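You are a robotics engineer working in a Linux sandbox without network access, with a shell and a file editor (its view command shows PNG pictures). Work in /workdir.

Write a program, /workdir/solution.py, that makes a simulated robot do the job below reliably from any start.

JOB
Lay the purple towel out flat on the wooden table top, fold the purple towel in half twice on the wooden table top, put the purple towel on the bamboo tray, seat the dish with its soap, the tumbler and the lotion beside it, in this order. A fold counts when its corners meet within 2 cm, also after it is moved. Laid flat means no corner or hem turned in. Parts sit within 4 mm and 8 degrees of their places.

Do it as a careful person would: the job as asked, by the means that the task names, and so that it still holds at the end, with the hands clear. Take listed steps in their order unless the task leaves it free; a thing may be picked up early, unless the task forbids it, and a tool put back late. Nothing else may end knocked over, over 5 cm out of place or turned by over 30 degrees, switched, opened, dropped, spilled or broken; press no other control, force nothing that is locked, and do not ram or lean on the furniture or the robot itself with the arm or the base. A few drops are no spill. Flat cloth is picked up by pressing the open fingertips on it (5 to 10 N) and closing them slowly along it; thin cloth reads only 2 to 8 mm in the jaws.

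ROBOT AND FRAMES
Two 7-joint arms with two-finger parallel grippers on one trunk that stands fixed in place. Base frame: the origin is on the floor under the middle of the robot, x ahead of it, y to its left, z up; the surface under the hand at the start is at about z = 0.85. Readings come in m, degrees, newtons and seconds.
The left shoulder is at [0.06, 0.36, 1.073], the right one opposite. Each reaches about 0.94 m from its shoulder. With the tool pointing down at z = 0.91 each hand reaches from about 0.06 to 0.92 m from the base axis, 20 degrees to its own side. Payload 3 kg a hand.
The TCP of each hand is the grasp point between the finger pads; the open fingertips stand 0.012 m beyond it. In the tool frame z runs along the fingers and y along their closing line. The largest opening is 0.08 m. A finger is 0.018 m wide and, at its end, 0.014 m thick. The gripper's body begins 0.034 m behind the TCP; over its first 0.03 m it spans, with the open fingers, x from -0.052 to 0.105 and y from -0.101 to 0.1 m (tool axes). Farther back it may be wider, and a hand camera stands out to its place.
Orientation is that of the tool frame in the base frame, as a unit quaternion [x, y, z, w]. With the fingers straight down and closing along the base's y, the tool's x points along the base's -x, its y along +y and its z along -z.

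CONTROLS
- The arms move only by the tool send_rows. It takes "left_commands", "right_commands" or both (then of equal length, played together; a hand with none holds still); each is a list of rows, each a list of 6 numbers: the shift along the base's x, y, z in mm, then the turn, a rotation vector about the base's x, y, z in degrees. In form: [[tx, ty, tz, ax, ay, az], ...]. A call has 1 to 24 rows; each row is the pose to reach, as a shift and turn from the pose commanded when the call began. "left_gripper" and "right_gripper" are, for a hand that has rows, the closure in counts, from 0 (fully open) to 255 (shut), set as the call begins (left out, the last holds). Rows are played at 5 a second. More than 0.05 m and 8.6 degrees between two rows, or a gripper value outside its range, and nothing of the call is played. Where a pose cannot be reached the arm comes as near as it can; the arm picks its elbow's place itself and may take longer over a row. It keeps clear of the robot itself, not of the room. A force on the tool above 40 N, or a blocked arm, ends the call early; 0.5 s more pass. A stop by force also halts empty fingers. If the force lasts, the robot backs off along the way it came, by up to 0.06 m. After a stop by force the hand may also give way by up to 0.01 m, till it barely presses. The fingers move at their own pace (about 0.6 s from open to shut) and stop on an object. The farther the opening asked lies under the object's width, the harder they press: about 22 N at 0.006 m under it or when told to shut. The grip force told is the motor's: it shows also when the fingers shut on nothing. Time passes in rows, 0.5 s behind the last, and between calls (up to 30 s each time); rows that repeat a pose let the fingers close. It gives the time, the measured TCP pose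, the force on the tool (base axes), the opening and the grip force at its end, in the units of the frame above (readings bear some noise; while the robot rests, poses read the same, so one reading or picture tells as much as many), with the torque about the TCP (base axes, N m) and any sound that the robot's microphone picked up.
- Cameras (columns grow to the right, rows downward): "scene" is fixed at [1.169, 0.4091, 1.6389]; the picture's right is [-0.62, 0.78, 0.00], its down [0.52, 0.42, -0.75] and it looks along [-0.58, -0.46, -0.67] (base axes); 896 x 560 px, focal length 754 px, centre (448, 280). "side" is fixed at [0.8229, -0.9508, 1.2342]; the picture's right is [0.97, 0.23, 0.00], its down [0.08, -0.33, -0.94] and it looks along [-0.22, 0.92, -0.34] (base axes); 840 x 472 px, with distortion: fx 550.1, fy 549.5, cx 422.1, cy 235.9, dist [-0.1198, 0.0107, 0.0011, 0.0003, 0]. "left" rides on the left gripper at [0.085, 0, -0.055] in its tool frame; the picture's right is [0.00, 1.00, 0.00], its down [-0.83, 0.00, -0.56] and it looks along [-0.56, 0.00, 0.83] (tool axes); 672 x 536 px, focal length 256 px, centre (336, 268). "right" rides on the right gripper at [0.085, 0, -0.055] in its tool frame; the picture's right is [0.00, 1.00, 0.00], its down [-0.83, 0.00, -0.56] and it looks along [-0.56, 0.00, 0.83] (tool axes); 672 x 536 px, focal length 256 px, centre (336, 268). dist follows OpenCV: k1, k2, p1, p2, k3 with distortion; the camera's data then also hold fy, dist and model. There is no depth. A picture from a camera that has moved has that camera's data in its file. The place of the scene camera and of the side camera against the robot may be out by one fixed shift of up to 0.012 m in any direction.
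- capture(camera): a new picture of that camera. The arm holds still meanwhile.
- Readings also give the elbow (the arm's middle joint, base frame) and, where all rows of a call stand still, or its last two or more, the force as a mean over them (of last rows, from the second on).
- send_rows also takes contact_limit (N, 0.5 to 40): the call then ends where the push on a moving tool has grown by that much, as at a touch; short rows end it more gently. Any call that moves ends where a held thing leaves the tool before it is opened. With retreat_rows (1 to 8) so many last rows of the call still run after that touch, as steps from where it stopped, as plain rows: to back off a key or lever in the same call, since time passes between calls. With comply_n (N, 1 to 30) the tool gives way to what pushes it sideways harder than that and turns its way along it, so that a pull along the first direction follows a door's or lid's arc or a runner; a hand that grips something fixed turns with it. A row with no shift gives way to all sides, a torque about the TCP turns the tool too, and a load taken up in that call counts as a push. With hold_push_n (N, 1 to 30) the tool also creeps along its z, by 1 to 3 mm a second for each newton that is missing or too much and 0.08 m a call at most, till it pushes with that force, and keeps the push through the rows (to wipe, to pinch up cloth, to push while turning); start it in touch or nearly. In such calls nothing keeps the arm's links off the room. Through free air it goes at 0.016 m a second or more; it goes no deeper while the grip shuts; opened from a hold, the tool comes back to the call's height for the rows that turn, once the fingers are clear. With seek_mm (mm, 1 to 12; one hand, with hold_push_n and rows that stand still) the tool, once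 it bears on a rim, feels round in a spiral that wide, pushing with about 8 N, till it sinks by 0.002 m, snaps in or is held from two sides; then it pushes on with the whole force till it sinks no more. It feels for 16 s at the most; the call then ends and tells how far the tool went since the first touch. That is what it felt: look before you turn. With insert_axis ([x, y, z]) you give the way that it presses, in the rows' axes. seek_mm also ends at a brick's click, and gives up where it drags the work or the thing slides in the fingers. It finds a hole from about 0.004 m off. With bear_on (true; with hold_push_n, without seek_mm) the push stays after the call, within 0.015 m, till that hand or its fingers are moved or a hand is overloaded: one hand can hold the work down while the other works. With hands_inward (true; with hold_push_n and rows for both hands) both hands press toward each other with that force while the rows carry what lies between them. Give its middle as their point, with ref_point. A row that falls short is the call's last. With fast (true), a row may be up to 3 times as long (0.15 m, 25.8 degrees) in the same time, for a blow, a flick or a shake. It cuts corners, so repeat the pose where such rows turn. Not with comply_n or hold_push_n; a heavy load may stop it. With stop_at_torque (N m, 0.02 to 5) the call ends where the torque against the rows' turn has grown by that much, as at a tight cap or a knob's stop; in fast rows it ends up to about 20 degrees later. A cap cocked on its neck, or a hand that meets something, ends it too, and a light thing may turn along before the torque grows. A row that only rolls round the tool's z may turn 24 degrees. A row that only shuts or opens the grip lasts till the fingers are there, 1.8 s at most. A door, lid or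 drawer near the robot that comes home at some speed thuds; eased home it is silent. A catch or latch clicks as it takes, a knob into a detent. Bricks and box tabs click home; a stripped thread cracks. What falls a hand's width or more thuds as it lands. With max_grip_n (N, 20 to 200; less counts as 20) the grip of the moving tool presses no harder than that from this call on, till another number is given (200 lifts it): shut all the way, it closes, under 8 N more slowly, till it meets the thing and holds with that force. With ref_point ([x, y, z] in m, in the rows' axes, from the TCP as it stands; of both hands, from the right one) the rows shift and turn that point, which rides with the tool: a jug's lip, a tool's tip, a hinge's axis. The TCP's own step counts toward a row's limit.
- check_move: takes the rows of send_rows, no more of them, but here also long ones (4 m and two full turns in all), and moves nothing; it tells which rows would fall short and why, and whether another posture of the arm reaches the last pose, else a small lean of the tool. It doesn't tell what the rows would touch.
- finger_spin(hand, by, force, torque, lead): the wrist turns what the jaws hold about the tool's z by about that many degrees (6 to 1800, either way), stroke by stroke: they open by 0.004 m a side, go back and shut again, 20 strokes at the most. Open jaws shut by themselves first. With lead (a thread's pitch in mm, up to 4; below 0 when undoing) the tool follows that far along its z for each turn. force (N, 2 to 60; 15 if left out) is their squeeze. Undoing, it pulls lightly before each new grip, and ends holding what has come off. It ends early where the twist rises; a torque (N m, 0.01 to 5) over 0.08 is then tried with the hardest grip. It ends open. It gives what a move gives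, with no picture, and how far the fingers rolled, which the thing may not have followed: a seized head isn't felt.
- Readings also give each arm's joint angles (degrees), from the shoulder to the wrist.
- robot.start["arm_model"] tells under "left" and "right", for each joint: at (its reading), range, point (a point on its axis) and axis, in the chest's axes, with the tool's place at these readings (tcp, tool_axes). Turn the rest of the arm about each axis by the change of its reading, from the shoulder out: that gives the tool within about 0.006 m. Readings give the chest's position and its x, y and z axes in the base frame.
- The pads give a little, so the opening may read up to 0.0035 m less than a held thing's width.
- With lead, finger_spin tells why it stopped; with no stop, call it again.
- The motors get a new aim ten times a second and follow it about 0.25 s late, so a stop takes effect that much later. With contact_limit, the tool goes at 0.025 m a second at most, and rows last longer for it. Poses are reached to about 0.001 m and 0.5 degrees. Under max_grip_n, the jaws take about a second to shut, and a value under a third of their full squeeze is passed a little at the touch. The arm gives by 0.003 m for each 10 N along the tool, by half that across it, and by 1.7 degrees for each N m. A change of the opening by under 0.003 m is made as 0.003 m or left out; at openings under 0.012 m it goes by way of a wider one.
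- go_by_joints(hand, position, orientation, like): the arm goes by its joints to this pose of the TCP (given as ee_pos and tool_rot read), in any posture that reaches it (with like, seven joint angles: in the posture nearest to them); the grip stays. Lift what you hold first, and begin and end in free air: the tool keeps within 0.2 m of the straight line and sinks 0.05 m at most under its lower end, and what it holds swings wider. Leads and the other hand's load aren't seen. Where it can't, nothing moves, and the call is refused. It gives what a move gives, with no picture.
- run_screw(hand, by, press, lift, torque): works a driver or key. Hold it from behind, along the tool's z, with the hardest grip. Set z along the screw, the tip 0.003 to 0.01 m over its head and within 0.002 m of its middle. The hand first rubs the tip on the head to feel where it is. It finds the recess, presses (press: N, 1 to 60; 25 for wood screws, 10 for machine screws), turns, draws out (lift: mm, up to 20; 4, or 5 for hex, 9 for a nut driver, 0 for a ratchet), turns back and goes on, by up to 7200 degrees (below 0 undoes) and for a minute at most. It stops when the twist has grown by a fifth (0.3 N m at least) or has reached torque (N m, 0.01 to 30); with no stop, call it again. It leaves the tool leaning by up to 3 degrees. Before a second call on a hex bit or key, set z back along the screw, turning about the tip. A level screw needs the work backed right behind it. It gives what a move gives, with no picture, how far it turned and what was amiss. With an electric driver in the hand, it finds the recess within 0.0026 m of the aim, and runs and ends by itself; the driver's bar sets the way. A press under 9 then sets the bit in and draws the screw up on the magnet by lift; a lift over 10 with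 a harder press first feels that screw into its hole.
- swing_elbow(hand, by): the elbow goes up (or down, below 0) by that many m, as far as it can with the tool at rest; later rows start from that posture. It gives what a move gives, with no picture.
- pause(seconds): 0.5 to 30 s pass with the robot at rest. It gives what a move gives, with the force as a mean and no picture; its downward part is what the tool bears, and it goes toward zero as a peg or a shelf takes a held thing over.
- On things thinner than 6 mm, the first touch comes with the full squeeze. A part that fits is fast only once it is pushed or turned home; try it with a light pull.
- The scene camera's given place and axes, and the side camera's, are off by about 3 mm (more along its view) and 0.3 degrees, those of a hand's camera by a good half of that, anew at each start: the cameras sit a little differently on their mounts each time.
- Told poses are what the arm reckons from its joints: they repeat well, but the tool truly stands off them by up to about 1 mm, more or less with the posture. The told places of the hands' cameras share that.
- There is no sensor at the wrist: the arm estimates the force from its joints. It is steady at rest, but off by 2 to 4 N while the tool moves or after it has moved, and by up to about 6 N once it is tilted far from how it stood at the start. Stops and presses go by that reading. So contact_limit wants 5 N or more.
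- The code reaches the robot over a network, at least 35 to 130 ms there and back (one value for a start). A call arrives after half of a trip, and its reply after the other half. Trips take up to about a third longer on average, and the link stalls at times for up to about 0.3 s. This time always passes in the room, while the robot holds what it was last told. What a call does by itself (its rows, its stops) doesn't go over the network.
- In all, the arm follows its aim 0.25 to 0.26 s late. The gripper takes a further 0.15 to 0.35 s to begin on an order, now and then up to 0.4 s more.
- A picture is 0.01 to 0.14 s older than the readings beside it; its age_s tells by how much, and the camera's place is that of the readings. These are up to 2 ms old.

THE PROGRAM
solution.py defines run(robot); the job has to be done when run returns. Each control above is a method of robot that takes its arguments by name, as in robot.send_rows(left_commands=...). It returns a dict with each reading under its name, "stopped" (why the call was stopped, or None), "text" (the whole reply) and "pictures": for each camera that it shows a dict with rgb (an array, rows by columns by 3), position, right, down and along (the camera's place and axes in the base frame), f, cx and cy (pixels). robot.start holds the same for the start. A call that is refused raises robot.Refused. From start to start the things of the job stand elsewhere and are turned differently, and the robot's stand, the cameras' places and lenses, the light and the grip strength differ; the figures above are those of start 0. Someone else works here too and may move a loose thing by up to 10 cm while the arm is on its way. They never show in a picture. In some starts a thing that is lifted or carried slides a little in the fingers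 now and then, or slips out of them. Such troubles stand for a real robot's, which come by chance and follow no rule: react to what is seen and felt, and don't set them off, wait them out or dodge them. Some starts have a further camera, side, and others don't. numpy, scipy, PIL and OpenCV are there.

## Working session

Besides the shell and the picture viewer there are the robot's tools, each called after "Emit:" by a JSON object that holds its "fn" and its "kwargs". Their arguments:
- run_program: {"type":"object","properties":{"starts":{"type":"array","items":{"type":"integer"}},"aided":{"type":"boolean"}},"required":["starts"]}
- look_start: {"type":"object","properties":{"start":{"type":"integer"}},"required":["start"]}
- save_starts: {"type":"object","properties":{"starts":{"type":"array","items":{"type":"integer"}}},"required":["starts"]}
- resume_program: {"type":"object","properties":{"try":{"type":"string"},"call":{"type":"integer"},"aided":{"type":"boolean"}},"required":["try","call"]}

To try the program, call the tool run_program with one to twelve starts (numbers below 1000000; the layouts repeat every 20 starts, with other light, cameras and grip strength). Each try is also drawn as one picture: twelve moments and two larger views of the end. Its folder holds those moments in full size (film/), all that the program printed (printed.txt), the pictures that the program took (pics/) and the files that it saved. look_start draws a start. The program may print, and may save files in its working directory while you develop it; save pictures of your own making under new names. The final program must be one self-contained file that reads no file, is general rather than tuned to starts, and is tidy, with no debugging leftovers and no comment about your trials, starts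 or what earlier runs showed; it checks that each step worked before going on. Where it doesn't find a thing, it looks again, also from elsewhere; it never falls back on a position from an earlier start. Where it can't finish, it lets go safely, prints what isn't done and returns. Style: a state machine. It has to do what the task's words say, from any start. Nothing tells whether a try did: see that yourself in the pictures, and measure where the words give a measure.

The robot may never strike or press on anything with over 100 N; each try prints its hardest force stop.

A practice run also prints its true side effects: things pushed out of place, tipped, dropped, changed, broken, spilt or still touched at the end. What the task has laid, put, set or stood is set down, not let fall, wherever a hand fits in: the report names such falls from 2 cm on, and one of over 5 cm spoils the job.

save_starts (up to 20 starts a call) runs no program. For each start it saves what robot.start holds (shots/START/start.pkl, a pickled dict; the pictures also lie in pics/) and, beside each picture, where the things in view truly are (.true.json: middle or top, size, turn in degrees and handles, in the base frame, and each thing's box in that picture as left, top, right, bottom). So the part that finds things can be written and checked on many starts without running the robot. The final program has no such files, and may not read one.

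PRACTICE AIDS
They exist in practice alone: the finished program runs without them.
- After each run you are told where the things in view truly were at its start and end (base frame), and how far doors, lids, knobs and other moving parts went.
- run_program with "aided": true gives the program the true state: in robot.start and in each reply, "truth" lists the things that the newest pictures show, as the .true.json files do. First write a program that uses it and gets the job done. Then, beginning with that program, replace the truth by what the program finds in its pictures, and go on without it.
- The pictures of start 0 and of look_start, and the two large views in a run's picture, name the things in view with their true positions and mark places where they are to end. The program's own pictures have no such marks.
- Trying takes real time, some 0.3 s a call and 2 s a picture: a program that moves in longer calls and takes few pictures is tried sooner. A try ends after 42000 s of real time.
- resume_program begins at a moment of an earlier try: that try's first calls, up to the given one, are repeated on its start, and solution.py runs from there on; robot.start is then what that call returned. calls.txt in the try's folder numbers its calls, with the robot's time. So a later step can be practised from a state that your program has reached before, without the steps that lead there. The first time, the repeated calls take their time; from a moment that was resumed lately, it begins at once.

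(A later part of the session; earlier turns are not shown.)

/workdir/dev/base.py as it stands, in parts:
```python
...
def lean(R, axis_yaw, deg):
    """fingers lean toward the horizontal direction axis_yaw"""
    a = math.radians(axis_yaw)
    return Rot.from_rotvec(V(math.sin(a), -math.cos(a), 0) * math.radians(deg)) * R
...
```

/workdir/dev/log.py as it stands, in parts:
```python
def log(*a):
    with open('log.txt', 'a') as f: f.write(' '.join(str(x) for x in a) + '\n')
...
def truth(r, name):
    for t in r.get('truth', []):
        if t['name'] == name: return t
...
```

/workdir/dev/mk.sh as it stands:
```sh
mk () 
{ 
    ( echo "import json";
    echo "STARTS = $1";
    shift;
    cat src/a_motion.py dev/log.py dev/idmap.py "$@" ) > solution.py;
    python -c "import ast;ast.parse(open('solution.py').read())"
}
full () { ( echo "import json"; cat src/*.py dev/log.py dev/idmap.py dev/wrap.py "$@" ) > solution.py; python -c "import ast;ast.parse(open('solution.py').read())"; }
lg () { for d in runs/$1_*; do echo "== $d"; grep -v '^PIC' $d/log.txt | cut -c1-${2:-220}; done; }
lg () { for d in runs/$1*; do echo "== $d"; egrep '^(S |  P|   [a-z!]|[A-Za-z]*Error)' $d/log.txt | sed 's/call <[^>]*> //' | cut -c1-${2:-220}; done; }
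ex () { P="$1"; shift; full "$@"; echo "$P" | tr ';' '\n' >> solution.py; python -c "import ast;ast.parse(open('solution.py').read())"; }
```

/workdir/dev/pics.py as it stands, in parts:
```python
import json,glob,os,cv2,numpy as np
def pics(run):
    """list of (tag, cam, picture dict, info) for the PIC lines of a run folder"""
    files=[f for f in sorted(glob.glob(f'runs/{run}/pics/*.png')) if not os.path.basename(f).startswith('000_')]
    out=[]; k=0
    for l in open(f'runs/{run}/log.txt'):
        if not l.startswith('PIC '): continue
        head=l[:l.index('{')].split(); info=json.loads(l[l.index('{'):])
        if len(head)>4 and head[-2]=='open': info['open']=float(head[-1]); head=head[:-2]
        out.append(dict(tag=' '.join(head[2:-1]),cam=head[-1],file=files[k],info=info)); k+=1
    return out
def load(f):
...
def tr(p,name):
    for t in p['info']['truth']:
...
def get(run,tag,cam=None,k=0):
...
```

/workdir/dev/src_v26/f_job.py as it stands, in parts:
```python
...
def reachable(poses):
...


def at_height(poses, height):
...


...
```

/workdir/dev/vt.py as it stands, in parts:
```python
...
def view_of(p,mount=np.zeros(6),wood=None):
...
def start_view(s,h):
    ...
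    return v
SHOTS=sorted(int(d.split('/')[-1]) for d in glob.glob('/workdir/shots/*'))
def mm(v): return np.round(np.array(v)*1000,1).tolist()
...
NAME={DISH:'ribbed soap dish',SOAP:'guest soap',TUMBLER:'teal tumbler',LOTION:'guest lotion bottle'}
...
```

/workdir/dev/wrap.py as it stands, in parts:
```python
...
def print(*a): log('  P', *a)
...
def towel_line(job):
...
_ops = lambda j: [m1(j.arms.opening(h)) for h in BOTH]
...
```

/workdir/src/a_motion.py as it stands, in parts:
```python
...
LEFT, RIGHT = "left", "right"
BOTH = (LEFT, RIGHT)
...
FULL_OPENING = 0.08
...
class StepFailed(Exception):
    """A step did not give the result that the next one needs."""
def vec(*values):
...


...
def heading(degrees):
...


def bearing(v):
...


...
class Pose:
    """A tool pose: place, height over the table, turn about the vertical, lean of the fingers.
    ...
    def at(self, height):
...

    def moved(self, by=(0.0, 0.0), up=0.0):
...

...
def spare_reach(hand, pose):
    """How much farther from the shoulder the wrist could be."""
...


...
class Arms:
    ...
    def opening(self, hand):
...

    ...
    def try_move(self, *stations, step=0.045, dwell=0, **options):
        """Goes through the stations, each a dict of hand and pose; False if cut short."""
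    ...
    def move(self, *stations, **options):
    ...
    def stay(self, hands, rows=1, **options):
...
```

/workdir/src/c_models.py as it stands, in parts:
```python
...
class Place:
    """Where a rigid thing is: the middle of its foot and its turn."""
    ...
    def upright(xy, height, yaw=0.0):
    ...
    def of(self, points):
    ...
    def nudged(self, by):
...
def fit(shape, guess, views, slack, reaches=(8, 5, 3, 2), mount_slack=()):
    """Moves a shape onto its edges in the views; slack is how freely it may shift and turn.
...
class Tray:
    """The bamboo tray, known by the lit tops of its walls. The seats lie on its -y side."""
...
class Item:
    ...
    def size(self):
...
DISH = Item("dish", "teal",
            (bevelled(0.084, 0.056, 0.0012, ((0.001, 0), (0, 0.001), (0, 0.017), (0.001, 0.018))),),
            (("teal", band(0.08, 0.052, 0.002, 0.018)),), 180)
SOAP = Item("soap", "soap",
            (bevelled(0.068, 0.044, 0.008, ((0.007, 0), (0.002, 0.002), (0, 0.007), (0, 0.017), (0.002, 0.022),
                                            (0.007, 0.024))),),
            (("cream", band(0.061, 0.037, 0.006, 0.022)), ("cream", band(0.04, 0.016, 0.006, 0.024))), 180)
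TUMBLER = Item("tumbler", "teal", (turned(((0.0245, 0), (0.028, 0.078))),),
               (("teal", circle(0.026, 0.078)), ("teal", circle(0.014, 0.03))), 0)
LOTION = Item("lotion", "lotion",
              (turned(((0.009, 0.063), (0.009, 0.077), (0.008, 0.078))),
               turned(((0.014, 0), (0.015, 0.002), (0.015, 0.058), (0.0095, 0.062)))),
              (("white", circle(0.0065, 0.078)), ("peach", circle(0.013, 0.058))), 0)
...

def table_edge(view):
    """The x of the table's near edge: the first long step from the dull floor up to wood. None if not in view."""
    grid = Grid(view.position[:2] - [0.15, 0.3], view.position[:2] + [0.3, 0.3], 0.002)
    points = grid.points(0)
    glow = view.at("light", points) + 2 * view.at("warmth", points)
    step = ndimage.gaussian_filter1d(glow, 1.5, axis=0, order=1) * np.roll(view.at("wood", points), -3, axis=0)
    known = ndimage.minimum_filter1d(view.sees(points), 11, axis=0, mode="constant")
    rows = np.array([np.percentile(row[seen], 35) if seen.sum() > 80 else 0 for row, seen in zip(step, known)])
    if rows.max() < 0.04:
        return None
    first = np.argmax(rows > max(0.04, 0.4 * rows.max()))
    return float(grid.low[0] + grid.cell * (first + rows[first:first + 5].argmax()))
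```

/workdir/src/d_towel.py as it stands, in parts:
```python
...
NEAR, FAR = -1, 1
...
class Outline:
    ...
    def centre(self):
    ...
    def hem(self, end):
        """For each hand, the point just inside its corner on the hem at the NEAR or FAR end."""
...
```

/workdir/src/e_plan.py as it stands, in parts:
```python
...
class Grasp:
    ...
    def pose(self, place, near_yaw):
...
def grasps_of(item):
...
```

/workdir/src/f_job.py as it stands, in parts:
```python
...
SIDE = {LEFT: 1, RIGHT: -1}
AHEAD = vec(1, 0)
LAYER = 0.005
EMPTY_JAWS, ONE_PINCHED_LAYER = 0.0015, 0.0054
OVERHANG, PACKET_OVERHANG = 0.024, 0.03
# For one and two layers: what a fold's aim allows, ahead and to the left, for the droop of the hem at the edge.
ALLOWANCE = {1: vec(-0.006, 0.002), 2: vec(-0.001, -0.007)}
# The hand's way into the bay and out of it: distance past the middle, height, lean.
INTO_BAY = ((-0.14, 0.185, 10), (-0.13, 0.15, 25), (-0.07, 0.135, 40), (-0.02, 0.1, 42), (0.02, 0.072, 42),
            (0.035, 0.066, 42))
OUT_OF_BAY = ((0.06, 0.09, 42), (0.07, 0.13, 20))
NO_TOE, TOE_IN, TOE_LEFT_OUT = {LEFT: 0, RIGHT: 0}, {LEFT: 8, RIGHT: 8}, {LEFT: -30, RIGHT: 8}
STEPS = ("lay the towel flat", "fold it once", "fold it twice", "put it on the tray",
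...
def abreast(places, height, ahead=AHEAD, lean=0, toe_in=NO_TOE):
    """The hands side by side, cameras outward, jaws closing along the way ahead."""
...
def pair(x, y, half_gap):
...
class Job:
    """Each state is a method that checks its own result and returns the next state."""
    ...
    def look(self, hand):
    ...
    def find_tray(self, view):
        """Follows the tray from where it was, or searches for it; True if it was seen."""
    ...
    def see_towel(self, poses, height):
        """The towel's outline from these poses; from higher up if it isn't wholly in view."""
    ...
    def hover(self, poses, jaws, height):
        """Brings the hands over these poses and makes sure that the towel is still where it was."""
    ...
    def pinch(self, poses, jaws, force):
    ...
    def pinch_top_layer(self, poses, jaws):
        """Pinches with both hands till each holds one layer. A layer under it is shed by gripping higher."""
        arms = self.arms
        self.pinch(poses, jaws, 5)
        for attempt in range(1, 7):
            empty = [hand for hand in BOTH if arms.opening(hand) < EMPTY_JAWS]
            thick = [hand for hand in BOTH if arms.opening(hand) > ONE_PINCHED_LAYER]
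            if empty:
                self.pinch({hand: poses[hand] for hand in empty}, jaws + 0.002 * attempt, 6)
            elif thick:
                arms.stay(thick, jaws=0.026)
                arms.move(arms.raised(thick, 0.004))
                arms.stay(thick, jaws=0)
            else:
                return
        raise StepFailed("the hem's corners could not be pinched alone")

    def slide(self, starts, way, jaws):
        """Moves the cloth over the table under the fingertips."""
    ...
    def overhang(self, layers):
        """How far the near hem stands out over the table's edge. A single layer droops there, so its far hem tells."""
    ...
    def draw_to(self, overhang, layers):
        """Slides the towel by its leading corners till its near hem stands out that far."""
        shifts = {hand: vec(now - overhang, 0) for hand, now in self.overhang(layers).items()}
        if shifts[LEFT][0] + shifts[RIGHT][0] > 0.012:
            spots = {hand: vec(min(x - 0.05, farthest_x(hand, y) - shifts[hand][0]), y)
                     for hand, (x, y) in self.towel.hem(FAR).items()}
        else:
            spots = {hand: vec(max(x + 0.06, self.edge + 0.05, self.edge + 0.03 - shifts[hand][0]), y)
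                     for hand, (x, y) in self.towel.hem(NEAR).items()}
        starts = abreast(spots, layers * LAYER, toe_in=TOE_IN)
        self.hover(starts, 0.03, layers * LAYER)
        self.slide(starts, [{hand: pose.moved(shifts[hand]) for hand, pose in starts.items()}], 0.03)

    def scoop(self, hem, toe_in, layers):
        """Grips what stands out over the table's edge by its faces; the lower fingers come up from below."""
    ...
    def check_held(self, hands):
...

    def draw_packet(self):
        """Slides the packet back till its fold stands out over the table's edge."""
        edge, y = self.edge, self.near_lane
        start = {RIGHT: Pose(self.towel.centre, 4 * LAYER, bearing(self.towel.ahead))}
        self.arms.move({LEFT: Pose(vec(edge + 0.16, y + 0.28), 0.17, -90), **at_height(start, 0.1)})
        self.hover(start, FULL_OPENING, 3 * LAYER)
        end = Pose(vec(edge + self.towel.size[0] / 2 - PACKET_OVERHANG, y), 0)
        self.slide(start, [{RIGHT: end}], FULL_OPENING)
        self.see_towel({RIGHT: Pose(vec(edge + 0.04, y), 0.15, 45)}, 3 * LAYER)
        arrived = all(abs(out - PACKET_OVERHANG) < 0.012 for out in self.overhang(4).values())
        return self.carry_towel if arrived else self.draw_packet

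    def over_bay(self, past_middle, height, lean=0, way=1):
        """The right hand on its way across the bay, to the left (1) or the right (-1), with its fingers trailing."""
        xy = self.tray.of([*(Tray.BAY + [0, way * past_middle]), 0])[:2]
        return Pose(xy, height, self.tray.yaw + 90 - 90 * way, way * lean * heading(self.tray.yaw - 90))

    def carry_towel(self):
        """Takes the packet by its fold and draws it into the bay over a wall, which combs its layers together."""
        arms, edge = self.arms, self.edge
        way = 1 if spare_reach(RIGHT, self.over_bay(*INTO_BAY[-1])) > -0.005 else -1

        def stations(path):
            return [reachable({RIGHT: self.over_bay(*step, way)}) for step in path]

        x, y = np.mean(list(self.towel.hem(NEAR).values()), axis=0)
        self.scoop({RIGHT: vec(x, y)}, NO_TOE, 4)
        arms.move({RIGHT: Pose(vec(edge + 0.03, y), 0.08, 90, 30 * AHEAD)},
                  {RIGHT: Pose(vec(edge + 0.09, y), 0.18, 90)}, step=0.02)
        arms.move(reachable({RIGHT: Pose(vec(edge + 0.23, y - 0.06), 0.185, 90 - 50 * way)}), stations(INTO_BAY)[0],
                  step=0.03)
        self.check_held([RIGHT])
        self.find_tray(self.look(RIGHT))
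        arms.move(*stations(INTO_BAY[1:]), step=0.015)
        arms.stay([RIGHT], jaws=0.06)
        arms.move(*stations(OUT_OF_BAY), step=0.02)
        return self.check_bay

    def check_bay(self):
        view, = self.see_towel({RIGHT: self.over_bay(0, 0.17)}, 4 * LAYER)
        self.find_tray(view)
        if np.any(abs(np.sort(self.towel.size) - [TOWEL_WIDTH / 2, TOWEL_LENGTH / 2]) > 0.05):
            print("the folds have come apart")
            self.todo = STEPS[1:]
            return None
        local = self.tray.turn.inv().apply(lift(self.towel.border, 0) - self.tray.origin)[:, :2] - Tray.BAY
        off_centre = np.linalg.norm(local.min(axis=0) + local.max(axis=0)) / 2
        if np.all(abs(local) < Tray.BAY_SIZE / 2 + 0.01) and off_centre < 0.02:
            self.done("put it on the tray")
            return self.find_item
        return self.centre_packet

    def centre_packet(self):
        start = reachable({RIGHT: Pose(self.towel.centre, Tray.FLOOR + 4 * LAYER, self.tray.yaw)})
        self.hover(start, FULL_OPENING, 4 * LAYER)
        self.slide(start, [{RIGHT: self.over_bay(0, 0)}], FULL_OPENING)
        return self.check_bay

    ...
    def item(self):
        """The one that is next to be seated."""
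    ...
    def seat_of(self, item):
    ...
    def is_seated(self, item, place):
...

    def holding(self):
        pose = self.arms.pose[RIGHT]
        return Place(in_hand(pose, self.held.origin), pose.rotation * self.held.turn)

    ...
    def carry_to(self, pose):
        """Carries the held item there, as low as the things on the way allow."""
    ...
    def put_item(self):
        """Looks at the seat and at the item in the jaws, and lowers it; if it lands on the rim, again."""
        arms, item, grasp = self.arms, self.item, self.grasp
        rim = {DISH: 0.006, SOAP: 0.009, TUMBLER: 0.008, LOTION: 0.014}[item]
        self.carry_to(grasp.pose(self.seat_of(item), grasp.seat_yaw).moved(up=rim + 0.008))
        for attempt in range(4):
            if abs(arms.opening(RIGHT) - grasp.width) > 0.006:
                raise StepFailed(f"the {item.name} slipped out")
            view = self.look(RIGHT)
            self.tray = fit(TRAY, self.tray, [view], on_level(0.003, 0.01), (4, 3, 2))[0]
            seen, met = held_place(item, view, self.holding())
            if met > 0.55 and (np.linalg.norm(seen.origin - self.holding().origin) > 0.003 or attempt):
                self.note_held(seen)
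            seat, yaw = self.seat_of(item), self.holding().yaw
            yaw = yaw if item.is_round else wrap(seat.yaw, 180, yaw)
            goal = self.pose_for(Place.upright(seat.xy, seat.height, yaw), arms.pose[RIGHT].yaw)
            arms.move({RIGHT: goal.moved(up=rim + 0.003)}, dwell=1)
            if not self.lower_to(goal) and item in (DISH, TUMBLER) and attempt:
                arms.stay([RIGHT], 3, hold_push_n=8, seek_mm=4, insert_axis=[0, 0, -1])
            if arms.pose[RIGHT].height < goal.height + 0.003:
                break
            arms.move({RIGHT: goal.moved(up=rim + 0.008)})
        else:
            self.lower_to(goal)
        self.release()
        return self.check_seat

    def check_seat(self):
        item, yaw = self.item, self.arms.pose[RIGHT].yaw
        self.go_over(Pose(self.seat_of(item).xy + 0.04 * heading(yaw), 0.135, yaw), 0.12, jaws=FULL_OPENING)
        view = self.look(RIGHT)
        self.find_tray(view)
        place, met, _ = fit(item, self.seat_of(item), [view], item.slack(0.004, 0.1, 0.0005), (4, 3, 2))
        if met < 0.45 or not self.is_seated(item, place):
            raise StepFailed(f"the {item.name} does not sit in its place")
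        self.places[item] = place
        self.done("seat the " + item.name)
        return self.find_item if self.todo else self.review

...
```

```bash
cd /workdir && python - <<'E'
import sys; sys.path.insert(0,'dev')
from vt import *
for d in sorted(glob.glob('runs/02[5-9]*')+glob.glob('runs/033*')):
    r=os.path.basename(d)
    try: P=[p for p in pics(r) if p['tag']=='check_seat']
    except Exception as e: continue
    for p,it in zip(P[:2],(DISH,SOAP)):
        v=view_of(p,np.array(p['info']['mount']))
        t=v.truth.get(NAME[it]); tr_=v.truth.get('bamboo guest tray')
        if not t or not r.startswith('033') and it is SOAP: continue
        seat=Place.upright(np.array(tr_['centre'][:2])+Tray.DISH_SEAT,Tray.FLOOR+(0.009 if it is SOAP else 0),0)
        out=[]
        for roll,pitch in ((0,0),(.1,0),(-.1,0),(0,.07),(0,-.07)):
            g=seat.nudged(vec(0,0,.003*bool(roll or pitch),roll,pitch,0))
            pl,met,_=fit(it,g,[v],(.004,.004,.001,.01,.01,.1),(4,3,2))
            out.append('%.2f/%.0f'%(met,pl.tilt))
        print(r,it.name,t['tilt'],' '.join(out))
E
```

```text
029_start2 dish 0 0.93/0 0.62/6 0.72/6 0.88/4 0.55/4
029_start8 dish 0 0.93/0 0.75/6 0.78/6 0.87/4 0.67/4
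033_start120 dish 0 1.00/0 0.88/6 0.92/6 0.94/4 0.72/4
033_start120 soap 0 0.98/0 0.56/6 0.93/6 1.00/4 1.00/4
033_start121 dish 0 1.00/0 0.96/6 0.96/6 0.88/4 1.00/3
033_start121 soap 0 1.00/0 0.94/6 0.93/6 1.00/4 0.99/4
033_start122 dish 0 1.00/0 0.93/6 0.96/6 0.91/4 0.99/3
033_start122 soap 0 1.00/0 0.95/6 0.97/6 0.99/4 1.00/4
033_start123 dish 0 1.00/0 0.91/6 0.93/6 0.87/4 0.97/3
033_start123 soap 0 1.00/0 0.91/6 0.93/6 0.98/4 0.98/4
033_start125 dish 0 0.95/0 0.91/6 0.92/6 0.80/4 0.93/3
033_start125 soap 0 1.00/0 0.97/6 0.96/6 0.99/4 0.99/4
033_start126 dish 0 0.97/0 0.88/6 0.91/6 0.78/4 0.97/3
033_start126 soap 0 0.99/0 0.97/6 0.97/6 0.99/4 0.98/4
033_start127 dish 0 0.96/0 0.78/6 0.88/6 0.88/4 0.75/4
033_start127 soap 0 0.99/0 0.90/6 0.92/6 0.99/4 0.99/4
033_start130 dish 6 0.76/0 0.76/6 1.00/6 0.80/4 0.73/4
033_start130 soap 6 0.50/0 0.62/6 0.50/6 0.88/4 0.53/4
033_start132 dish 0 0.97/0 0.86/6 0.88/6 0.79/4 0.97/3
033_start132 soap 0 1.00/0 0.96/6 0.94/6 1.00/4 0.99/4
033_start134 dish 0 0.94/0 0.90/6 0.90/6 0.78/4 0.95/3
033_start134 soap 0 0.99/0 0.94/6 0.94/6 1.00/4 1.00/4
033_start138 dish 0 0.91/0 0.88/6 0.88/6 0.91/4 0.97/3
033_start138 soap 0 0.99/0 0.39/6 0.93/6 1.00/4 0.98/4
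```

```bash
cd /workdir && ls runs/033_start126/film; sed -n '18,48p' runs/033_start126/calls.txt | tr '\n' ';'; python - <<'E'
import sys; sys.path.insert(0,'dev')
from vt import *
f=sorted(glob.glob('runs/033_start126/film/*'))
a=cv2.imread(f[3]); b=cv2.imread(f[2]); print(a.shape)
p=get('033_start126','spread_towel','left'); v=view_of(p); 
q=get('033_start126','check_flat','left'); w=view_of(q)
top=np.hstack([cv2.resize(b,(672,420)),cv2.resize(a,(672,420))])
cv2.imwrite('/tmp/v.png',np.vstack([top,np.hstack([v.rgb[:,:,::-1],w.rgb[:,:,::-1]])]))
print(p['info']['tcp'], v.truth['purple towel'])
E
```

```text
00_0s.png
01_19s.png
02_47s.png
03_70s.png
04_95s.png
05_113s.png
06_143s.png
07_170s.png
08_213s.png
09_250s.png
10_312s.png
11_347s.png
18 23.0 s send_rows;19 23.0 s capture;20 26.3 s send_rows;21 26.4 s capture;22 26.5 s capture;23 27.5 s send_rows;24 28.8 s send_rows;25 34.8 s send_rows;26 35.5 s send_rows;27 41.1 s send_rows;28 41.8 s send_rows;29 47.4 s send_rows;30 48.5 s send_rows;31 49.3 s send_rows;32 50.4 s send_rows;33 51.4 s send_rows;34 52.7 s send_rows;35 54.9 s send_rows;36 55.6 s send_rows;37 56.8 s send_rows;38 57.5 s send_rows;39 63.1 s send_rows;40 64.2 s send_rows;41 65.0 s send_rows;42 66.2 s send_rows;43 70.2 s send_rows;44 72.3 s send_rows;45 76.5 s send_rows;46 77.6 s send_rows;47 79.2 s send_rows;48 80.4 s send_rows;(400, 640, 3)
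[0.49, 0.3026, 0.9405] {'name': 'purple towel', 'centre': [0.493, 0.184, 0.862], 'corners': [[0.429, 0.326, 0.869], [0.462, 0.04, 0.858], [0.567, 0.05, 0.865], [0.533, 0.336, 0.865]], 'top_z': 0.883, 'own_corners': [[0.519, 0.044, 0.853], [0.527, 0.041, 0.871], [0.521, 0.326, 0.877], [0.446, 0.329, 0.853]], 'lies_open': 0.31}
```

View /tmp/v.png

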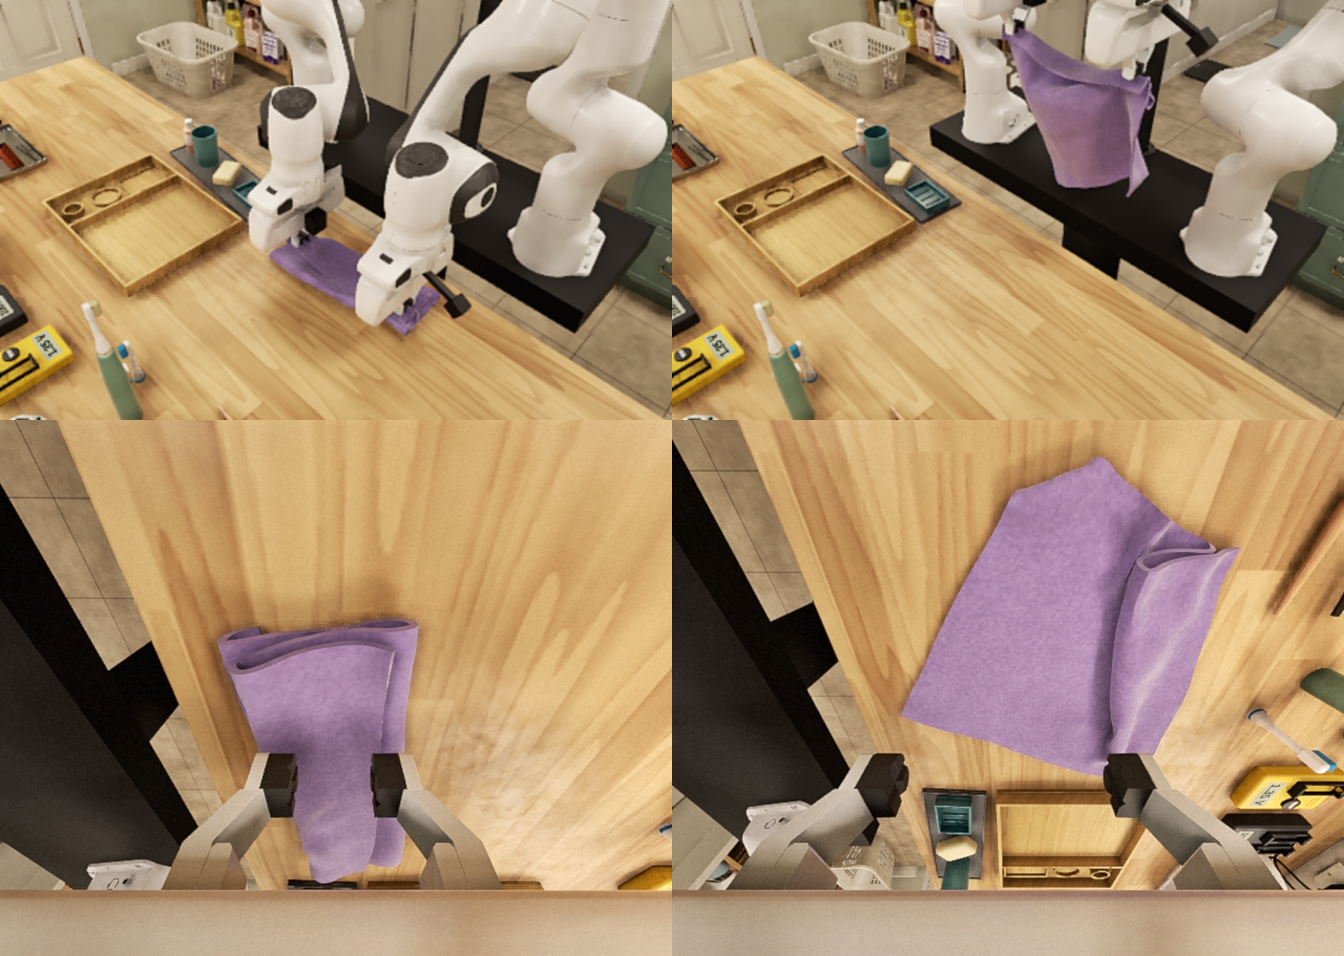

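```bash
cd /workdir && grep -v '^PIC' runs/033_start121/log.txt | grep -A6 -B3 'no longer' | cut -c1-200; python - <<'E'
import sys; sys.path.insert(0,'dev')
from vt import *
for s in SHOTS:
    if s>=20: continue
    v=start_view(s,'right'); T=v.truth
    if 'bamboo guest tray' not in T: print(s,'no tray'); continue
    c=np.array(T['bamboo guest tray']['centre'])
    near=[]
    for n,t in T.items():
        if any(k in n for k in ('bamboo','wooden','towel','goods')) or 'centre' not in t: continue
        d=np.array(t['centre'])-c
        if d[0]>0.1 and abs(d[1]-.05)<.25 and 'size' in t:
            near.append((round(d[0]-max(t['size'][:2])/2,3),round(d[1],2),round(t['centre'][2]+t['size'][2]/2-.85,2),n))
    g={n[:8]:mm(np.array(T[n]['centre'])[:2]-c[:2]) for n in NAME.values() if n in T}
    tray=Place.upright(c[:2],0,0)
    sp=[round(spare_reach(RIGHT,Pose(tray.of([*(Tray.BAY+[-by,-.015]),0])[:2],h,90,l*AHEAD)),3) for by,h,l in [(-.13,.21,30),(-.12,.18,35),(-.06,.16,40)]]
    print(s,c[:2],sorted(near)[:2],sp, list(g.values()))
E
```

```text
S find_item ok t188-189 dish [-68.0, -108.0, 15.0] y-90 | soap [-68.0, -107.0, 27.0] y-90 | tumbler [-205.0, -92.0, 44.0] y-92 | lotion [-208.0, -158.0, 44.0] y-92 J [94, -42, -85, 124, -45, 68, -59] 
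   grasp tumbler h 0.064 p 0 60>60
S take_item FAIL t189-192 dish [-68.0, -108.0, 15.0] y-90 | soap [-68.0, -107.0, 27.0] y-90 | tumbler [-196.0, -41.0, 44.0] y-91 | lotion [-208.0, -158.0, 44.0] y-92 J [94, -41, -85, 124, -45, 68, -59
  P take_item: the tumbler is no longer there
S find_item ok t196-198 dish [-68.0, -108.0, 15.0] y-90 | soap [-68.0, -107.0, 27.0] y-90 | tumbler [-196.0, -41.0, 44.0] y-91 | lotion [-208.0, -158.0, 44.0] y-92 J [39, -6, -38, 120, -4, 65, -42] [4
   grasp tumbler h 0.064 p 0 30>30
S take_item ok t198-206 dish [-68.0, -108.0, 15.0] y-90 | soap [-68.0, -107.0, 27.0] y-90 | tumbler [-196.0, -41.0, 44.0] y-91 | lotion [-208.0, -158.0, 44.0] y-92 J [39, -6, -38, 120, -4, 65, -42] [5
   held tumbler met 0.71 off [0.4, -0.0, -0.7] tilt 0.5
   !! t212 stopped in row 4 (right hand): the force on the tool changed by as much as was asked; the  []
S put_item ok t206-214 dish [-68.0, -108.0, 15.0] y-90 | soap [-68.0, -107.0, 27.0] y-90 | tumbler [19.0, -108.0, 61.0] y-91 | lotion [-208.0, -158.0, 44.0] y-92 J [39, -6, -38, 120, -4, 65, -42] [34,
0 [ 0.815 -0.37 ] [] [-0.012, 0.015, 0.088] [[-207.0, 111.0], [-204.0, 7.0], [-202.0, -75.0], [-224.0, -136.0]]
1 [ 0.715 -0.22 ] [] [0.064, 0.092, 0.163] [[-199.0, 94.0], [-202.0, -10.0], [-205.0, -92.0], [-207.0, -158.0]]
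2 [ 0.665 -0.37 ] [] [0.135, 0.164, 0.237] [[-205.0, 123.0], [-203.0, 19.0], [-218.0, -71.0], [-200.0, -129.0]]
3 [ 0.715 -0.27 ] [] [0.075, 0.103, 0.175] [[-196.0, 96.0], [-200.0, -8.0], [-203.0, -90.0], [-205.0, -156.0]]
4 [ 0.765 -0.22 ] [] [0.017, 0.044, 0.115] [[-209.0, 102.0], [-214.0, -2.0], [-218.0, -84.0], [-222.0, -150.0]]
5 [ 0.765 -0.17 ] [] [0.004, 0.031, 0.1] [[-219.0, 89.0], [-211.0, -15.0], [-204.0, -97.0], [-199.0, -162.0]]
6 [ 0.665 -0.22 ] [] [0.112, 0.14, 0.211] [[-195.0, 113.0], [-203.0, 9.0], [-210.0, -73.0], [-215.0, -138.0]]
7 [ 0.715 -0.32 ] [] [0.082, 0.11, 0.183] [[-221.0, 87.0], [-214.0, -17.0], [-209.0, -99.0], [-205.0, -164.0]]
8 [ 0.715 -0.22 ] [] [0.064, 0.092, 0.163] [[-200.0, 112.0], [-200.0, 8.0], [-200.0, -74.0], [-172.0, -138.0]]
9 [ 0.715 -0.22 ] [] [0.064, 0.092, 0.163] [[-209.0, 95.0], [-210.0, -9.0], [-211.0, -91.0], [-212.0, -157.0]]
10 [ 0.715 -0.27 ] [] [0.075, 0.103, 0.175] [[-203.0, 117.0], [-209.0, 13.0], [-214.0, -69.0], [-218.0, -135.0]]
11 [ 0.665 -0.37 ] [] [0.135, 0.164, 0.237] [[-198.0, 113.0], [-204.0, 10.0], [-208.0, -72.0], [-212.0, -138.0]]
12 [ 0.815 -0.17 ] [] [-0.043, -0.017, 0.053] [[-198.0, 107.0], [-204.0, 3.0], [-209.0, -79.0], [-212.0, -145.0]]
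13 [ 0.665 -0.27 ] [] [0.123, 0.152, 0.224] [[-222.0, 108.0], [-225.0, 27.0], [-216.0, -78.0], [-221.0, -150.0]]
14 [ 0.765 -0.32 ] [] [0.033, 0.061, 0.134] [[-220.0, 110.0], [-216.0, 6.0], [-213.0, -76.0], [-211.0, -141.0]]
15 [ 0.715 -0.22 ] [] [0.064, 0.092, 0.163] [[-199.0, 106.0], [-201.0, 2.0], [-202.0, -80.0], [-202.0, -146.0]]
16 [ 0.765 -0.22 ] [] [0.017, 0.044, 0.115] [[-213.0, 92.0], [-217.0, -12.0], [-221.0, -94.0], [-223.0, -160.0]]
17 [ 0.815 -0.32 ] [] [-0.016, 0.012, 0.084] [[-195.0, 85.0], [-198.0, -19.0], [-201.0, -101.0], [-204.0, -167.0]]
18 [ 0.665 -0.17 ] [] [0.097, 0.125, 0.194] [[-206.0, 113.0], [-212.0, 10.0], [-218.0, -72.0], [-222.0, -138.0]]
19 [ 0.715 -0.27 ] [] [0.075, 0.103, 0.175] [[-221.0, 88.0], [-220.0, -16.0], [-220.0, -98.0], [-220.0, -164.0]]
```

```bash
cd /workdir && cp -r src dev/src_v33 && python - <<'E'
import re
p='src/f_job.py'; s=open(p).read()
def rep(a,b):
    global s
    assert s.count(a)==1,(s.count(a),a)
    s=s.replace(a,b)
rep("EMPTY_JAWS, ONE_PINCHED_LAYER = 0.0015, 0.0054","ONE_PINCHED_LAYER = (0.0028, 0.0054)")
rep("ALLOWANCE = {1: vec(-0.006, 0.002), 2: vec(-0.001, -0.007)}","ALLOWANCE = {1: vec(-0.003, 0.005), 2: vec(-0.004, -0.004)}")
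rep('''# The hand's way into the bay and out of it: distance past the middle, height, lean.
INTO_BAY = ((-0.14, 0.185, 10), (-0.13, 0.15, 25), (-0.07, 0.135, 40), (-0.02, 0.1, 42), (0.02, 0.072, 42),
            (0.035, 0.066, 42))
OUT_OF_BAY = ((0.06, 0.09, 42), (0.07, 0.13, 20))
''','''# The hand's way into the bay and out of it: distance ahead of the middle, height, lean.
INTO_BAY = ((0.13, 0.21, 30), (0.12, 0.18, 35), (0.06, 0.16, 40), (0.01, 0.115, 40), (-0.035, 0.08, 40),
            (-0.053, 0.072, 40))
OUT_OF_BAY = ((-0.078, 0.097, 40), (-0.088, 0.14, 20))
''')
rep('''        self.pinch(poses, jaws, 5)
        for attempt in range(1, 7):
            empty = [hand for hand in BOTH if arms.opening(hand) < EMPTY_JAWS]
            thick = [hand for hand in BOTH if arms.opening(hand) > ONE_PINCHED_LAYER]
            if empty:
                self.pinch({hand: poses[hand] for hand in empty}, jaws + 0.002 * attempt, 6)
''','''        self.pinch(poses, jaws, 5)
        for _ in range(6):
            empty = [hand for hand in BOTH if arms.opening(hand) < min(ONE_PINCHED_LAYER)]
            thick = [hand for hand in BOTH if arms.opening(hand) > max(ONE_PINCHED_LAYER)]
            if empty:
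                jaws += 0.002
                self.pinch({hand: poses[hand] for hand in empty}, jaws, 6)
''')
rep('''        shifts = {hand: vec(now - overhang, 0) for hand, now in self.overhang(layers).items()}
''','''        astray = self.towel.centre[1] - self.lane if layers == 1 else 0.0
        aside = -np.clip(astray, -0.04, 0.04) if abs(astray) > 0.03 else 0.0
        shifts = {hand: vec(now - overhang, aside) for hand, now in self.overhang(layers).items()}
''')
a=s.index("    def draw_packet(self):"); b=s.index("    def check_bay(self):")
s=s[:a]+'''    def draw_packet(self):
        """Turns and slides the packet till the open end with its corners stands out over the table's edge."""
        edge, y, towel = self.edge, self.near_lane, self.towel
        pivot, end = vec(edge + 0.135, y + 0.03), vec(edge + max(towel.size) / 2 - PACKET_OVERHANG, y + 0.01)
        turn = [Pose(pivot, 0, 60), Pose(pivot, 0, -2)] if towel.size[0] < towel.size[1] else []
        start = {RIGHT: Pose(towel.centre, 4 * LAYER, bearing(towel.ahead) + 90 * bool(turn))}
        self.arms.move({LEFT: Pose(vec(edge + 0.16, y + 0.28), 0.17, -90), **at_height(start, 0.1)})
        self.hover(start, FULL_OPENING, 3 * LAYER)
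        self.slide(start, [{RIGHT: pose} for pose in (*turn, Pose(end, 0, -2))], FULL_OPENING)
        self.see_towel({RIGHT: Pose(vec(edge + 0.04, y), 0.15, 45)}, 3 * LAYER)
        arrived = all(abs(out - PACKET_OVERHANG) < 0.012 for out in self.overhang(4).values())
        return self.carry_towel if arrived and self.towel.size[0] > self.towel.size[1] else self.draw_packet

    def over_bay(self, ahead, height, lean=0, beside=0.0):
        """The right hand over the bay, with its jaws closing along the tray's x."""
        xy = self.tray.of([*(Tray.BAY + [ahead, beside]), 0])[:2]
        return Pose(xy, height, self.tray.yaw + 90, lean * heading(self.tray.yaw))

    def carry_towel(self):
        """Takes all layers near the corners and draws the packet into the bay over the far wall, which combs it."""
        arms, edge = self.arms, self.edge

        def stations(path):
            return [reachable({RIGHT: self.over_bay(*step, beside=-0.009)}) for step in path]

        x, y = np.mean(list(self.towel.hem(NEAR).values()), axis=0) - [0, 0.015]
        self.scoop({RIGHT: vec(x, y)}, NO_TOE, 4)
        arms.move({RIGHT: Pose(vec(edge + 0.03, y), 0.08, 90, 35 * AHEAD)},
                  {RIGHT: Pose(vec(edge + 0.11, y), 0.21, 90, 20 * AHEAD)}, step=0.02)
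        arms.move(stations(INTO_BAY)[0], step=0.03)
        self.check_held([RIGHT])
        self.find_tray(self.look(RIGHT))
        arms.move(*stations(INTO_BAY[1:]), step=0.015)
        arms.stay([RIGHT], jaws=0.06)
        arms.move(*stations(OUT_OF_BAY), step=0.02)
        return self.check_bay

'''+s[b:]
rep("Tray.FLOOR + 4 * LAYER, self.tray.yaw)})","Tray.FLOOR + 4 * LAYER, self.tray.yaw + 90)})")
# goods
rep('''        arms, item, grasp = self.arms, self.item, self.grasp
        rim = {DISH: 0.006, SOAP: 0.009, TUMBLER: 0.008, LOTION: 0.014}[item]
        self.carry_to(grasp.pose(self.seat_of(item), grasp.seat_yaw).moved(up=rim + 0.008))
        for attempt in range(4):
            if abs(arms.opening(RIGHT) - grasp.width) > 0.006:
                raise StepFailed(f"the {item.name} slipped out")
            view''','''        arms, item = self.arms, self.item
        rim = {DISH: 0.006, SOAP: 0.009, TUMBLER: 0.008, LOTION: 0.014}[item]
        self.carry_to(self.grasp.pose(self.seat_of(item), self.grasp.seat_yaw).moved(up=rim + 0.008))
        for attempt in range(4):
            self.check_grasp()
            view''')
rep('''    def holding(self):
''','''    def check_grasp(self):
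        """The item may have slid down till the jaws hold a narrower part of it; the hand then rises by as much."""
        arms, old = self.arms, self.grasp
        fitting = [grasp for grasp in grasps_of(old.item) if grasp.turn == old.turn
                   and grasp.above_foot >= old.above_foot and abs(arms.opening(RIGHT) - grasp.width) < 0.006]
        if not fitting:
            raise StepFailed(f"the {old.item.name} slipped out")
        self.grasp = replace(old, above_foot=fitting[0].above_foot, width=fitting[0].width)
        slid = self.grasp.above_foot - old.above_foot
        if slid:
            self.held = self.held.nudged(vec(0, 0, -slid, 0, 0, 0))
            arms.move(arms.raised([RIGHT], slid))

    def holding(self):
''')
rep('''        if met < 0.45 or not self.is_seated(item, place):
            raise StepFailed(f"the {item.name} does not sit in its place")
        self.places[item] = place
''','''        if met < 0.45:
            raise StepFailed(f"the {item.name} is not in its place")
        self.places[item] = place
        if not self.is_seated(item, place) or not item.is_round and rests_on_rim(item, view, place, met):
            print(f"the {item.name} does not sit right")
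            self.overview = view
            return self.take_item
''')
open(p,'w').write(s)
p='src/c_models.py'; s=open(p).read()
rep('''def table_edge(view):''','''def rests_on_rim(item, view, level, met):
    """True if the outline is met clearly better with one side raised than in the level place."""
    raised = [level.nudged(vec(0, 0, 0.003, *tilt, 0)) for tilt in ((0.1, 0), (-0.1, 0), (0, 0.07), (0, -0.07))]
    return any(fit(item, place, [view], (0.004, 0.004, 0.001, 0.01, 0.01, 0.1), (4, 3, 2))[1] > met + 0.14
               for place in raised)


def table_edge(view):''')
open(p,'w').write(s)
E
cat > dev/t5.py <<'E'

def snap(job, tag, cams=('scene',)):
    for cam in cams:
        try: r = job.robot.capture(camera=cam)
        except job.robot.Refused: continue
        log('PIC', 0, tag, cam, 'open', '0', json.dumps(dict(tcp=[0,0,0], q=[0,0,0,1], mount=[0]*6, truth=r.get('truth', []))))
        for t in r.get('truth', []): job.seen[t['name']] = t
    log('S', tag, 't%.0f' % job.arms.reply['time'], _ops(job), towel_line(job))
TRAY_AT = (.815, -.32); KEEP = RIGHT
def setup(robot):
    job = Job(robot); job.tray = Place.upright(TRAY_AT, 0, 0); job.edge = TRAY_AT[0] - .29
    return job
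def run(robot):
    job = setup(robot); a = job.arms; edge = job.edge
    half_gap = np.linalg.norm(a.pose[LEFT].xy - a.pose[RIGHT].xy) / 2
    def holding(x, height): return abreast(pair(edge + x, job.lane, half_gap), height)
    a.move(a.raised(BOTH, .05), step=.035); snap(job, 'up5')
    a.move(a.raised(BOTH, .09), step=.035); snap(job, 'up14')
    a.move(holding(.06, .37), holding(-.04, .37), step=.035); snap(job, 'hang')
    lost = LEFT if KEEP == RIGHT else RIGHT; s = SIDE[lost]
    a.stay([lost], jaws=.08); 
    aside = Pose(vec(edge + .0, job.lane + s * .42), .37, -90 * s)
    way = -s * 40
    ahead = heading(way)
    end = holding(.35, .022)[KEEP]
    def back(d, h, yaw=0): return reachable({KEEP: Pose(end.xy - d * ahead, h, 90 * s + yaw)})
    a.move({lost: aside, **back(.5, .37)}, step=.035, dwell=2); snap(job, 'aside')
    a.move(back(.38, .33), back(.2, .2), step=.03); snap(job, 'half')
    a.try_move({KEEP: end.at(.03)}, step=.03); snap(job, 'end')
    a.stay([KEEP], jaws=.035); a.move(a.raised([KEEP], .06, (-.02, 0)))
    job.fold_once = None
    job.run(job.size_up); snap(job, 'final')
E
source dev/mk.sh; ex "KEEP=RIGHT" dev/t5.py && echo ok
```

```text
ok
```

Emit:
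{"fn": "resume_program", "kwargs": {"try": "033_start137", "call": 26, "aided": true}}

```text
start 137: the program ran to its end; ended at 389 s after 222 calls; force stops 0; side effects: none; picture: runs/035_start137/film.png
truly, at the start (base frame, m): purple towel middle [0.706, 0.242, 0.862], its own corners [[0.727, 0.101, 0.853], [0.734, 0.098, 0.871], [0.737, 0.381, 0.878], [0.663, 0.386, 0.853]], 31% lying open; wooden table top top [0.935, -0.25, 0.85], turned -90.0 degrees; bamboo tray top [0.815, -0.267, 0.856], turned -90.0 degrees; ribbed soap dish middle [0.62, -0.235, 0.864], turned -2.0 degrees; guest soap middle [0.617, -0.339, 0.867], turned -57.0 degrees; teal tumbler middle [0.614, -0.421, 0.894], turned -92.0 degrees; guest lotion bottle middle [0.611, -0.487, 0.894], turned -92.0 degrees; guest goods tray middle [0.616, -0.347, 0.854], turned -92.0 degrees; bamboo guest tray middle [0.815, -0.32, 0.863], turned -90.0 degrees; worn brush head middle [1.048, 0.05, 1.043], turned -90.0 degrees; foundation brush middle [0.96, 0.207, 0.857], turned 87.0 degrees; toothbrush button middle [1.035, 0.05, 0.95], slid to -0.0 (shut 0.0, open 0.003); pink tablet middle [0.88, 0.364, 0.857], turned 90.0 degrees; orange tablet middle [0.859, 0.385, 0.857], turned 90.0 degrees; new brush head middle [1.012, 0.0, 0.892], turned 90.0 degrees; tablet dish middle [0.88, 0.385, 0.857], turned 90.0 degrees
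truly, at the end (base frame, m): purple towel middle [0.807, 0.008, 0.864], its own corners [[0.695, -0.009, 0.853], [0.695, 0.022, 0.853], [0.718, 0.085, 0.853], [0.723, 0.039, 0.859]], 32% lying open; wooden table top top [0.935, -0.25, 0.85], turned -90.0 degrees; bamboo tray top [0.815, -0.267, 0.856], turned -90.0 degrees; ribbed soap dish middle [0.62, -0.235, 0.864], turned -2.0 degrees; guest soap middle [0.617, -0.339, 0.867], turned -57.0 degrees; teal tumbler middle [0.614, -0.421, 0.894], turned -92.0 degrees; guest lotion bottle middle [0.611, -0.487, 0.894], turned -92.0 degrees; bamboo guest tray middle [0.815, -0.32, 0.863], turned -90.0 degrees; guest goods tray middle [0.616, -0.347, 0.854], turned -92.0 degrees; foundation brush middle [0.96, 0.207, 0.857], turned 87.0 degrees; toothbrush button middle [1.035, 0.05, 0.95], slid to -0.0 (shut 0.0, open 0.003); new brush head middle [1.012, 0.0, 0.892], turned 90.0 degrees; worn brush head middle [1.048, 0.05, 1.043], turned -90.0 degrees; pink tablet middle [0.88, 0.364, 0.857], turned 90.0 degrees; orange tablet middle [0.859, 0.385, 0.857], turned 90.0 degrees; powder brush middle [1.0, 0.207, 0.86], turned 94.0 degrees
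truly, parts that move: toothbrush button slides from 0 (shut) to 3 (open) mm: -0 at the start, -0 to -0 on the way, -0 at the end; nail lamp start button slides from 0 (shut) to 3 (open) mm: -0 at the start, -0 to -0 on the way, -0 at the end; tweezers leg turns from 6 (shut) to 0 (open) degrees: -0 at the start, -0 to -0 on the way, -0 at the end; battery tester button slides from 0 (shut) to 3 (open) mm: -0 at the start, -0 to -0 on the way, -0 at the end; brush washer start button slides from 0 (shut) to 3 (open) mm: -0 at the start, -0 to -0 on the way, -0 at the end
```

```bash
cd /workdir; grep -v '^PIC' runs/035*/log.txt | cut -c1-215 | head -40
```

```text
S up5 t36 [0.0, 4.6] c0 [147, -57, 3] rel [[2, 6, 48], [2, 270, 21], [-80, 283, 0]] d01 48 d32 86 max 294 xy 294 top 74 open 0.31
S up14 t37 [0.0, 4.6] c0 [144, -59, 3] rel [[4, 7, 138], [26, 221, 18], [-78, 284, 0]] d01 138 d32 123 max 320 xy 295 top 164 open 0.31
S hang t40 [0.0, 4.6] c0 [12, -110, 47] rel [[-33, 7, 294], [-112, 120, 94], [10, 109, -44]] d01 296 d32 185 max 356 xy 164 top 366 open 0.14
S aside t46 [79.9, 4.6] c0 [-17, 173, 41] rel [[3, 49, 300], [-42, 177, 104], [57, 42, -38]] d01 304 d32 220 max 342 xy 182 top 367 open 0.12
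S half t50 [79.9, 4.6] c0 [48, 118, 3] rel [[168, -92, 168], [138, 68, 0], [-10, 98, 1]] d01 255 d32 151 max 309 xy 260 top 196 open 0.33
S end t52 [79.9, 4.6] c0 [50, -15, 3] rel [[327, -87, 4], [216, 169, 3], [-32, 152, 9]] d01 338 d32 249 max 431 xy 431 top 37 open 0.56
S size_up ok t55-57 c0 [49, -15, 3] rel [[334, -95, 0], [212, 175, 3], [-31, 152, 8]] d01 347 d32 244 max 441 xy 441 top 35 open 0.61 sides [351, 137, 347, 155] J [13, 23, 9, 92, -4, 65, -67] [7, 29, 23, 85, -12, 68
S bring_towel ok t57-80 c0 [2, 30, -116] rel [[199, 17, 120], [123, 229, 122], [-8, 165, -12]] d01 233 d32 198 max 287 xy 260 top 40 open 0.45 sides [195, 210, 135, 201] J [22, 5, 3, 120, -1, 55, 25] [-4, 12, 22, 11
   pinch 0.03 [0.0, 3.3]
   pinch 0.032 [0.0]
   pinch 0.034 [5.0]
   pinch_top_layer [5.0, 3.0]
S spread_towel ok t80-117 c0 [2, 30, -116] rel [[199, 17, 120], [123, 229, 122], [-8, 165, -12]] d01 233 d32 198 max 287 xy 260 top 40 open 0.45 sides [195, 210, 135, 201] J [14, 53, 4, 63, -5, 46, -71] [10, 55, 17,
S check_flat FAIL t117-119 c0 [146, -131, 3] rel [[92, 68, 0], [135, 297, 0], [34, 281, 0]] d01 114 d32 102 max 326 xy 326 top 32 open 0.57 sides [221, 212, 222, 294] J [15, 26, 7, 87, -4, 66, -68] [8, 33, 22, 79, -
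  P check_flat: the towel did not open
S size_up ok t121-122 c0 [146, -131, 3] rel [[92, 68, 0], [135, 297, 0], [34, 281, 0]] d01 114 d32 102 max 326 xy 326 top 32 open 0.57 sides [223, 212, 223, 295] J [16, 24, 8, 91, -3, 65, -66] [7, 28, 22, 87, -12, 6
S bring_towel ok t122-138 c0 [11, -97, 3] rel [[74, 77, 0], [129, 306, 0], [32, 276, 0]] d01 107 d32 102 max 332 xy 332 top 37 open 0.53 sides [196, 197, 205, 282] J [32, 15, -4, 106, 1, 59, 28] [-4, 12, 21, 110, -5
   pinch 0.03 [0.0, 4.0]
   pinch 0.032 [0.0]
   pinch 0.034 [4.0]
   pinch_top_layer [4.0, 4.0]
S spread_towel ok t138-173 c0 [11, -97, 3] rel [[74, 77, 0], [129, 306, 0], [32, 276, 0]] d01 107 d32 102 max 332 xy 332 top 37 open 0.53 sides [196, 197, 205, 282] J [13, 53, 4, 63, -4, 47, -72] [10, 55, 16, 63, -1
S check_flat FAIL t173-175 c0 [251, -115, 7] rel [[-55, -23, -4], [-158, 245, -4], [43, 287, 0]] d01 60 d32 205 max 325 xy 325 top 36 open 0.62 sides [191, 249, 275, 288] J [15, 26, 7, 87, -3, 66, -68] [10, 33, 20, 
  P check_flat: the towel did not open
S size_up ok t178-179 c0 [251, -115, 7] rel [[-55, -23, -4], [-158, 245, -4], [43, 287, 0]] d01 60 d32 205 max 325 xy 325 top 36 open 0.62 sides [192, 250, 277, 287] J [16, 24, 8, 91, -4, 65, -66] [8, 28, 21, 87, -1
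S bring_towel ok t179-193 c0 [88, -55, 9] rel [[-52, -20, -6], [-81, 271, -6], [131, 256, -6]] d01 56 d32 213 max 331 xy 331 top 44 open 0.61 sides [189, 217, 274, 271] J [30, 14, -4, 108, 1, 58, 26] [-2, 12, 20, 11
   pinch 0.03 [0.0, 3.3]
   pinch 0.032 [0.0]
   pinch 0.034 [0.0]
   pinch 0.036000000000000004 [4.0]
   pinch_top_layer [4.0, 3.3]
   !! t229 stopped in row 1 (right hand): the held thing left the tool; the commanded pose is now the []
S spread_towel FAIL t193-229 c0 [88, -55, 9] rel [[-52, -20, -6], [-81, 271, -6], [131, 256, -6]] d01 56 d32 213 max 331 xy 331 top 44 open 0.61 sides [189, 217, 274, 271] J [14, -14, 13, 114, 3, 80, -64] [9, -9, 24
  P spread_towel: stopped in row 1 (right hand): the held thing left the tool; the commanded pose is now the measured one
   !! t245 stopped in row 8 (left hand): the force on the tool changed by as much as was asked; the c []
S size_up ok t250-252 c0 [124, 37, 3] rel [[-47, 69, 0], [-59, 146, 0], [-25, 119, 2]] d01 83 d32 43 max 157 xy 157 top 90 open 0.20 sides [104, 146, 114, 143] J [9, 21, 10, 95, -4, 64, -69] [13, 32, 21, 80, -11, 70
S bring_towel ok t252-258 c0 [124, 37, 3] rel [[-47, 69, 0], [-59, 146, 0], [-25, 119, 2]] d01 83 d32 43 max 157 xy 157 top 90 open 0.20 sides [111, 155, 105, 140] J [23, 18, 2, 102, -1, 60, 25] [-1, 12, 19, 110, -4
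   pinch 0.03 [3.3, 7.6]
   pinch_top_layer [3.3, 4.3]
S spread_towel FAIL t258-311 c0 [124, 37, 3] rel [[-47, 69, 0], [-59, 146, 0], [-25, 119, 2]] d01 83 d32 43 max 157 xy 157 top 90 open 0.20 sides [111, 155, 105, 140] J [-22, 41, 47, 106, -38, 51, -74] [21, 34, 18, 
```

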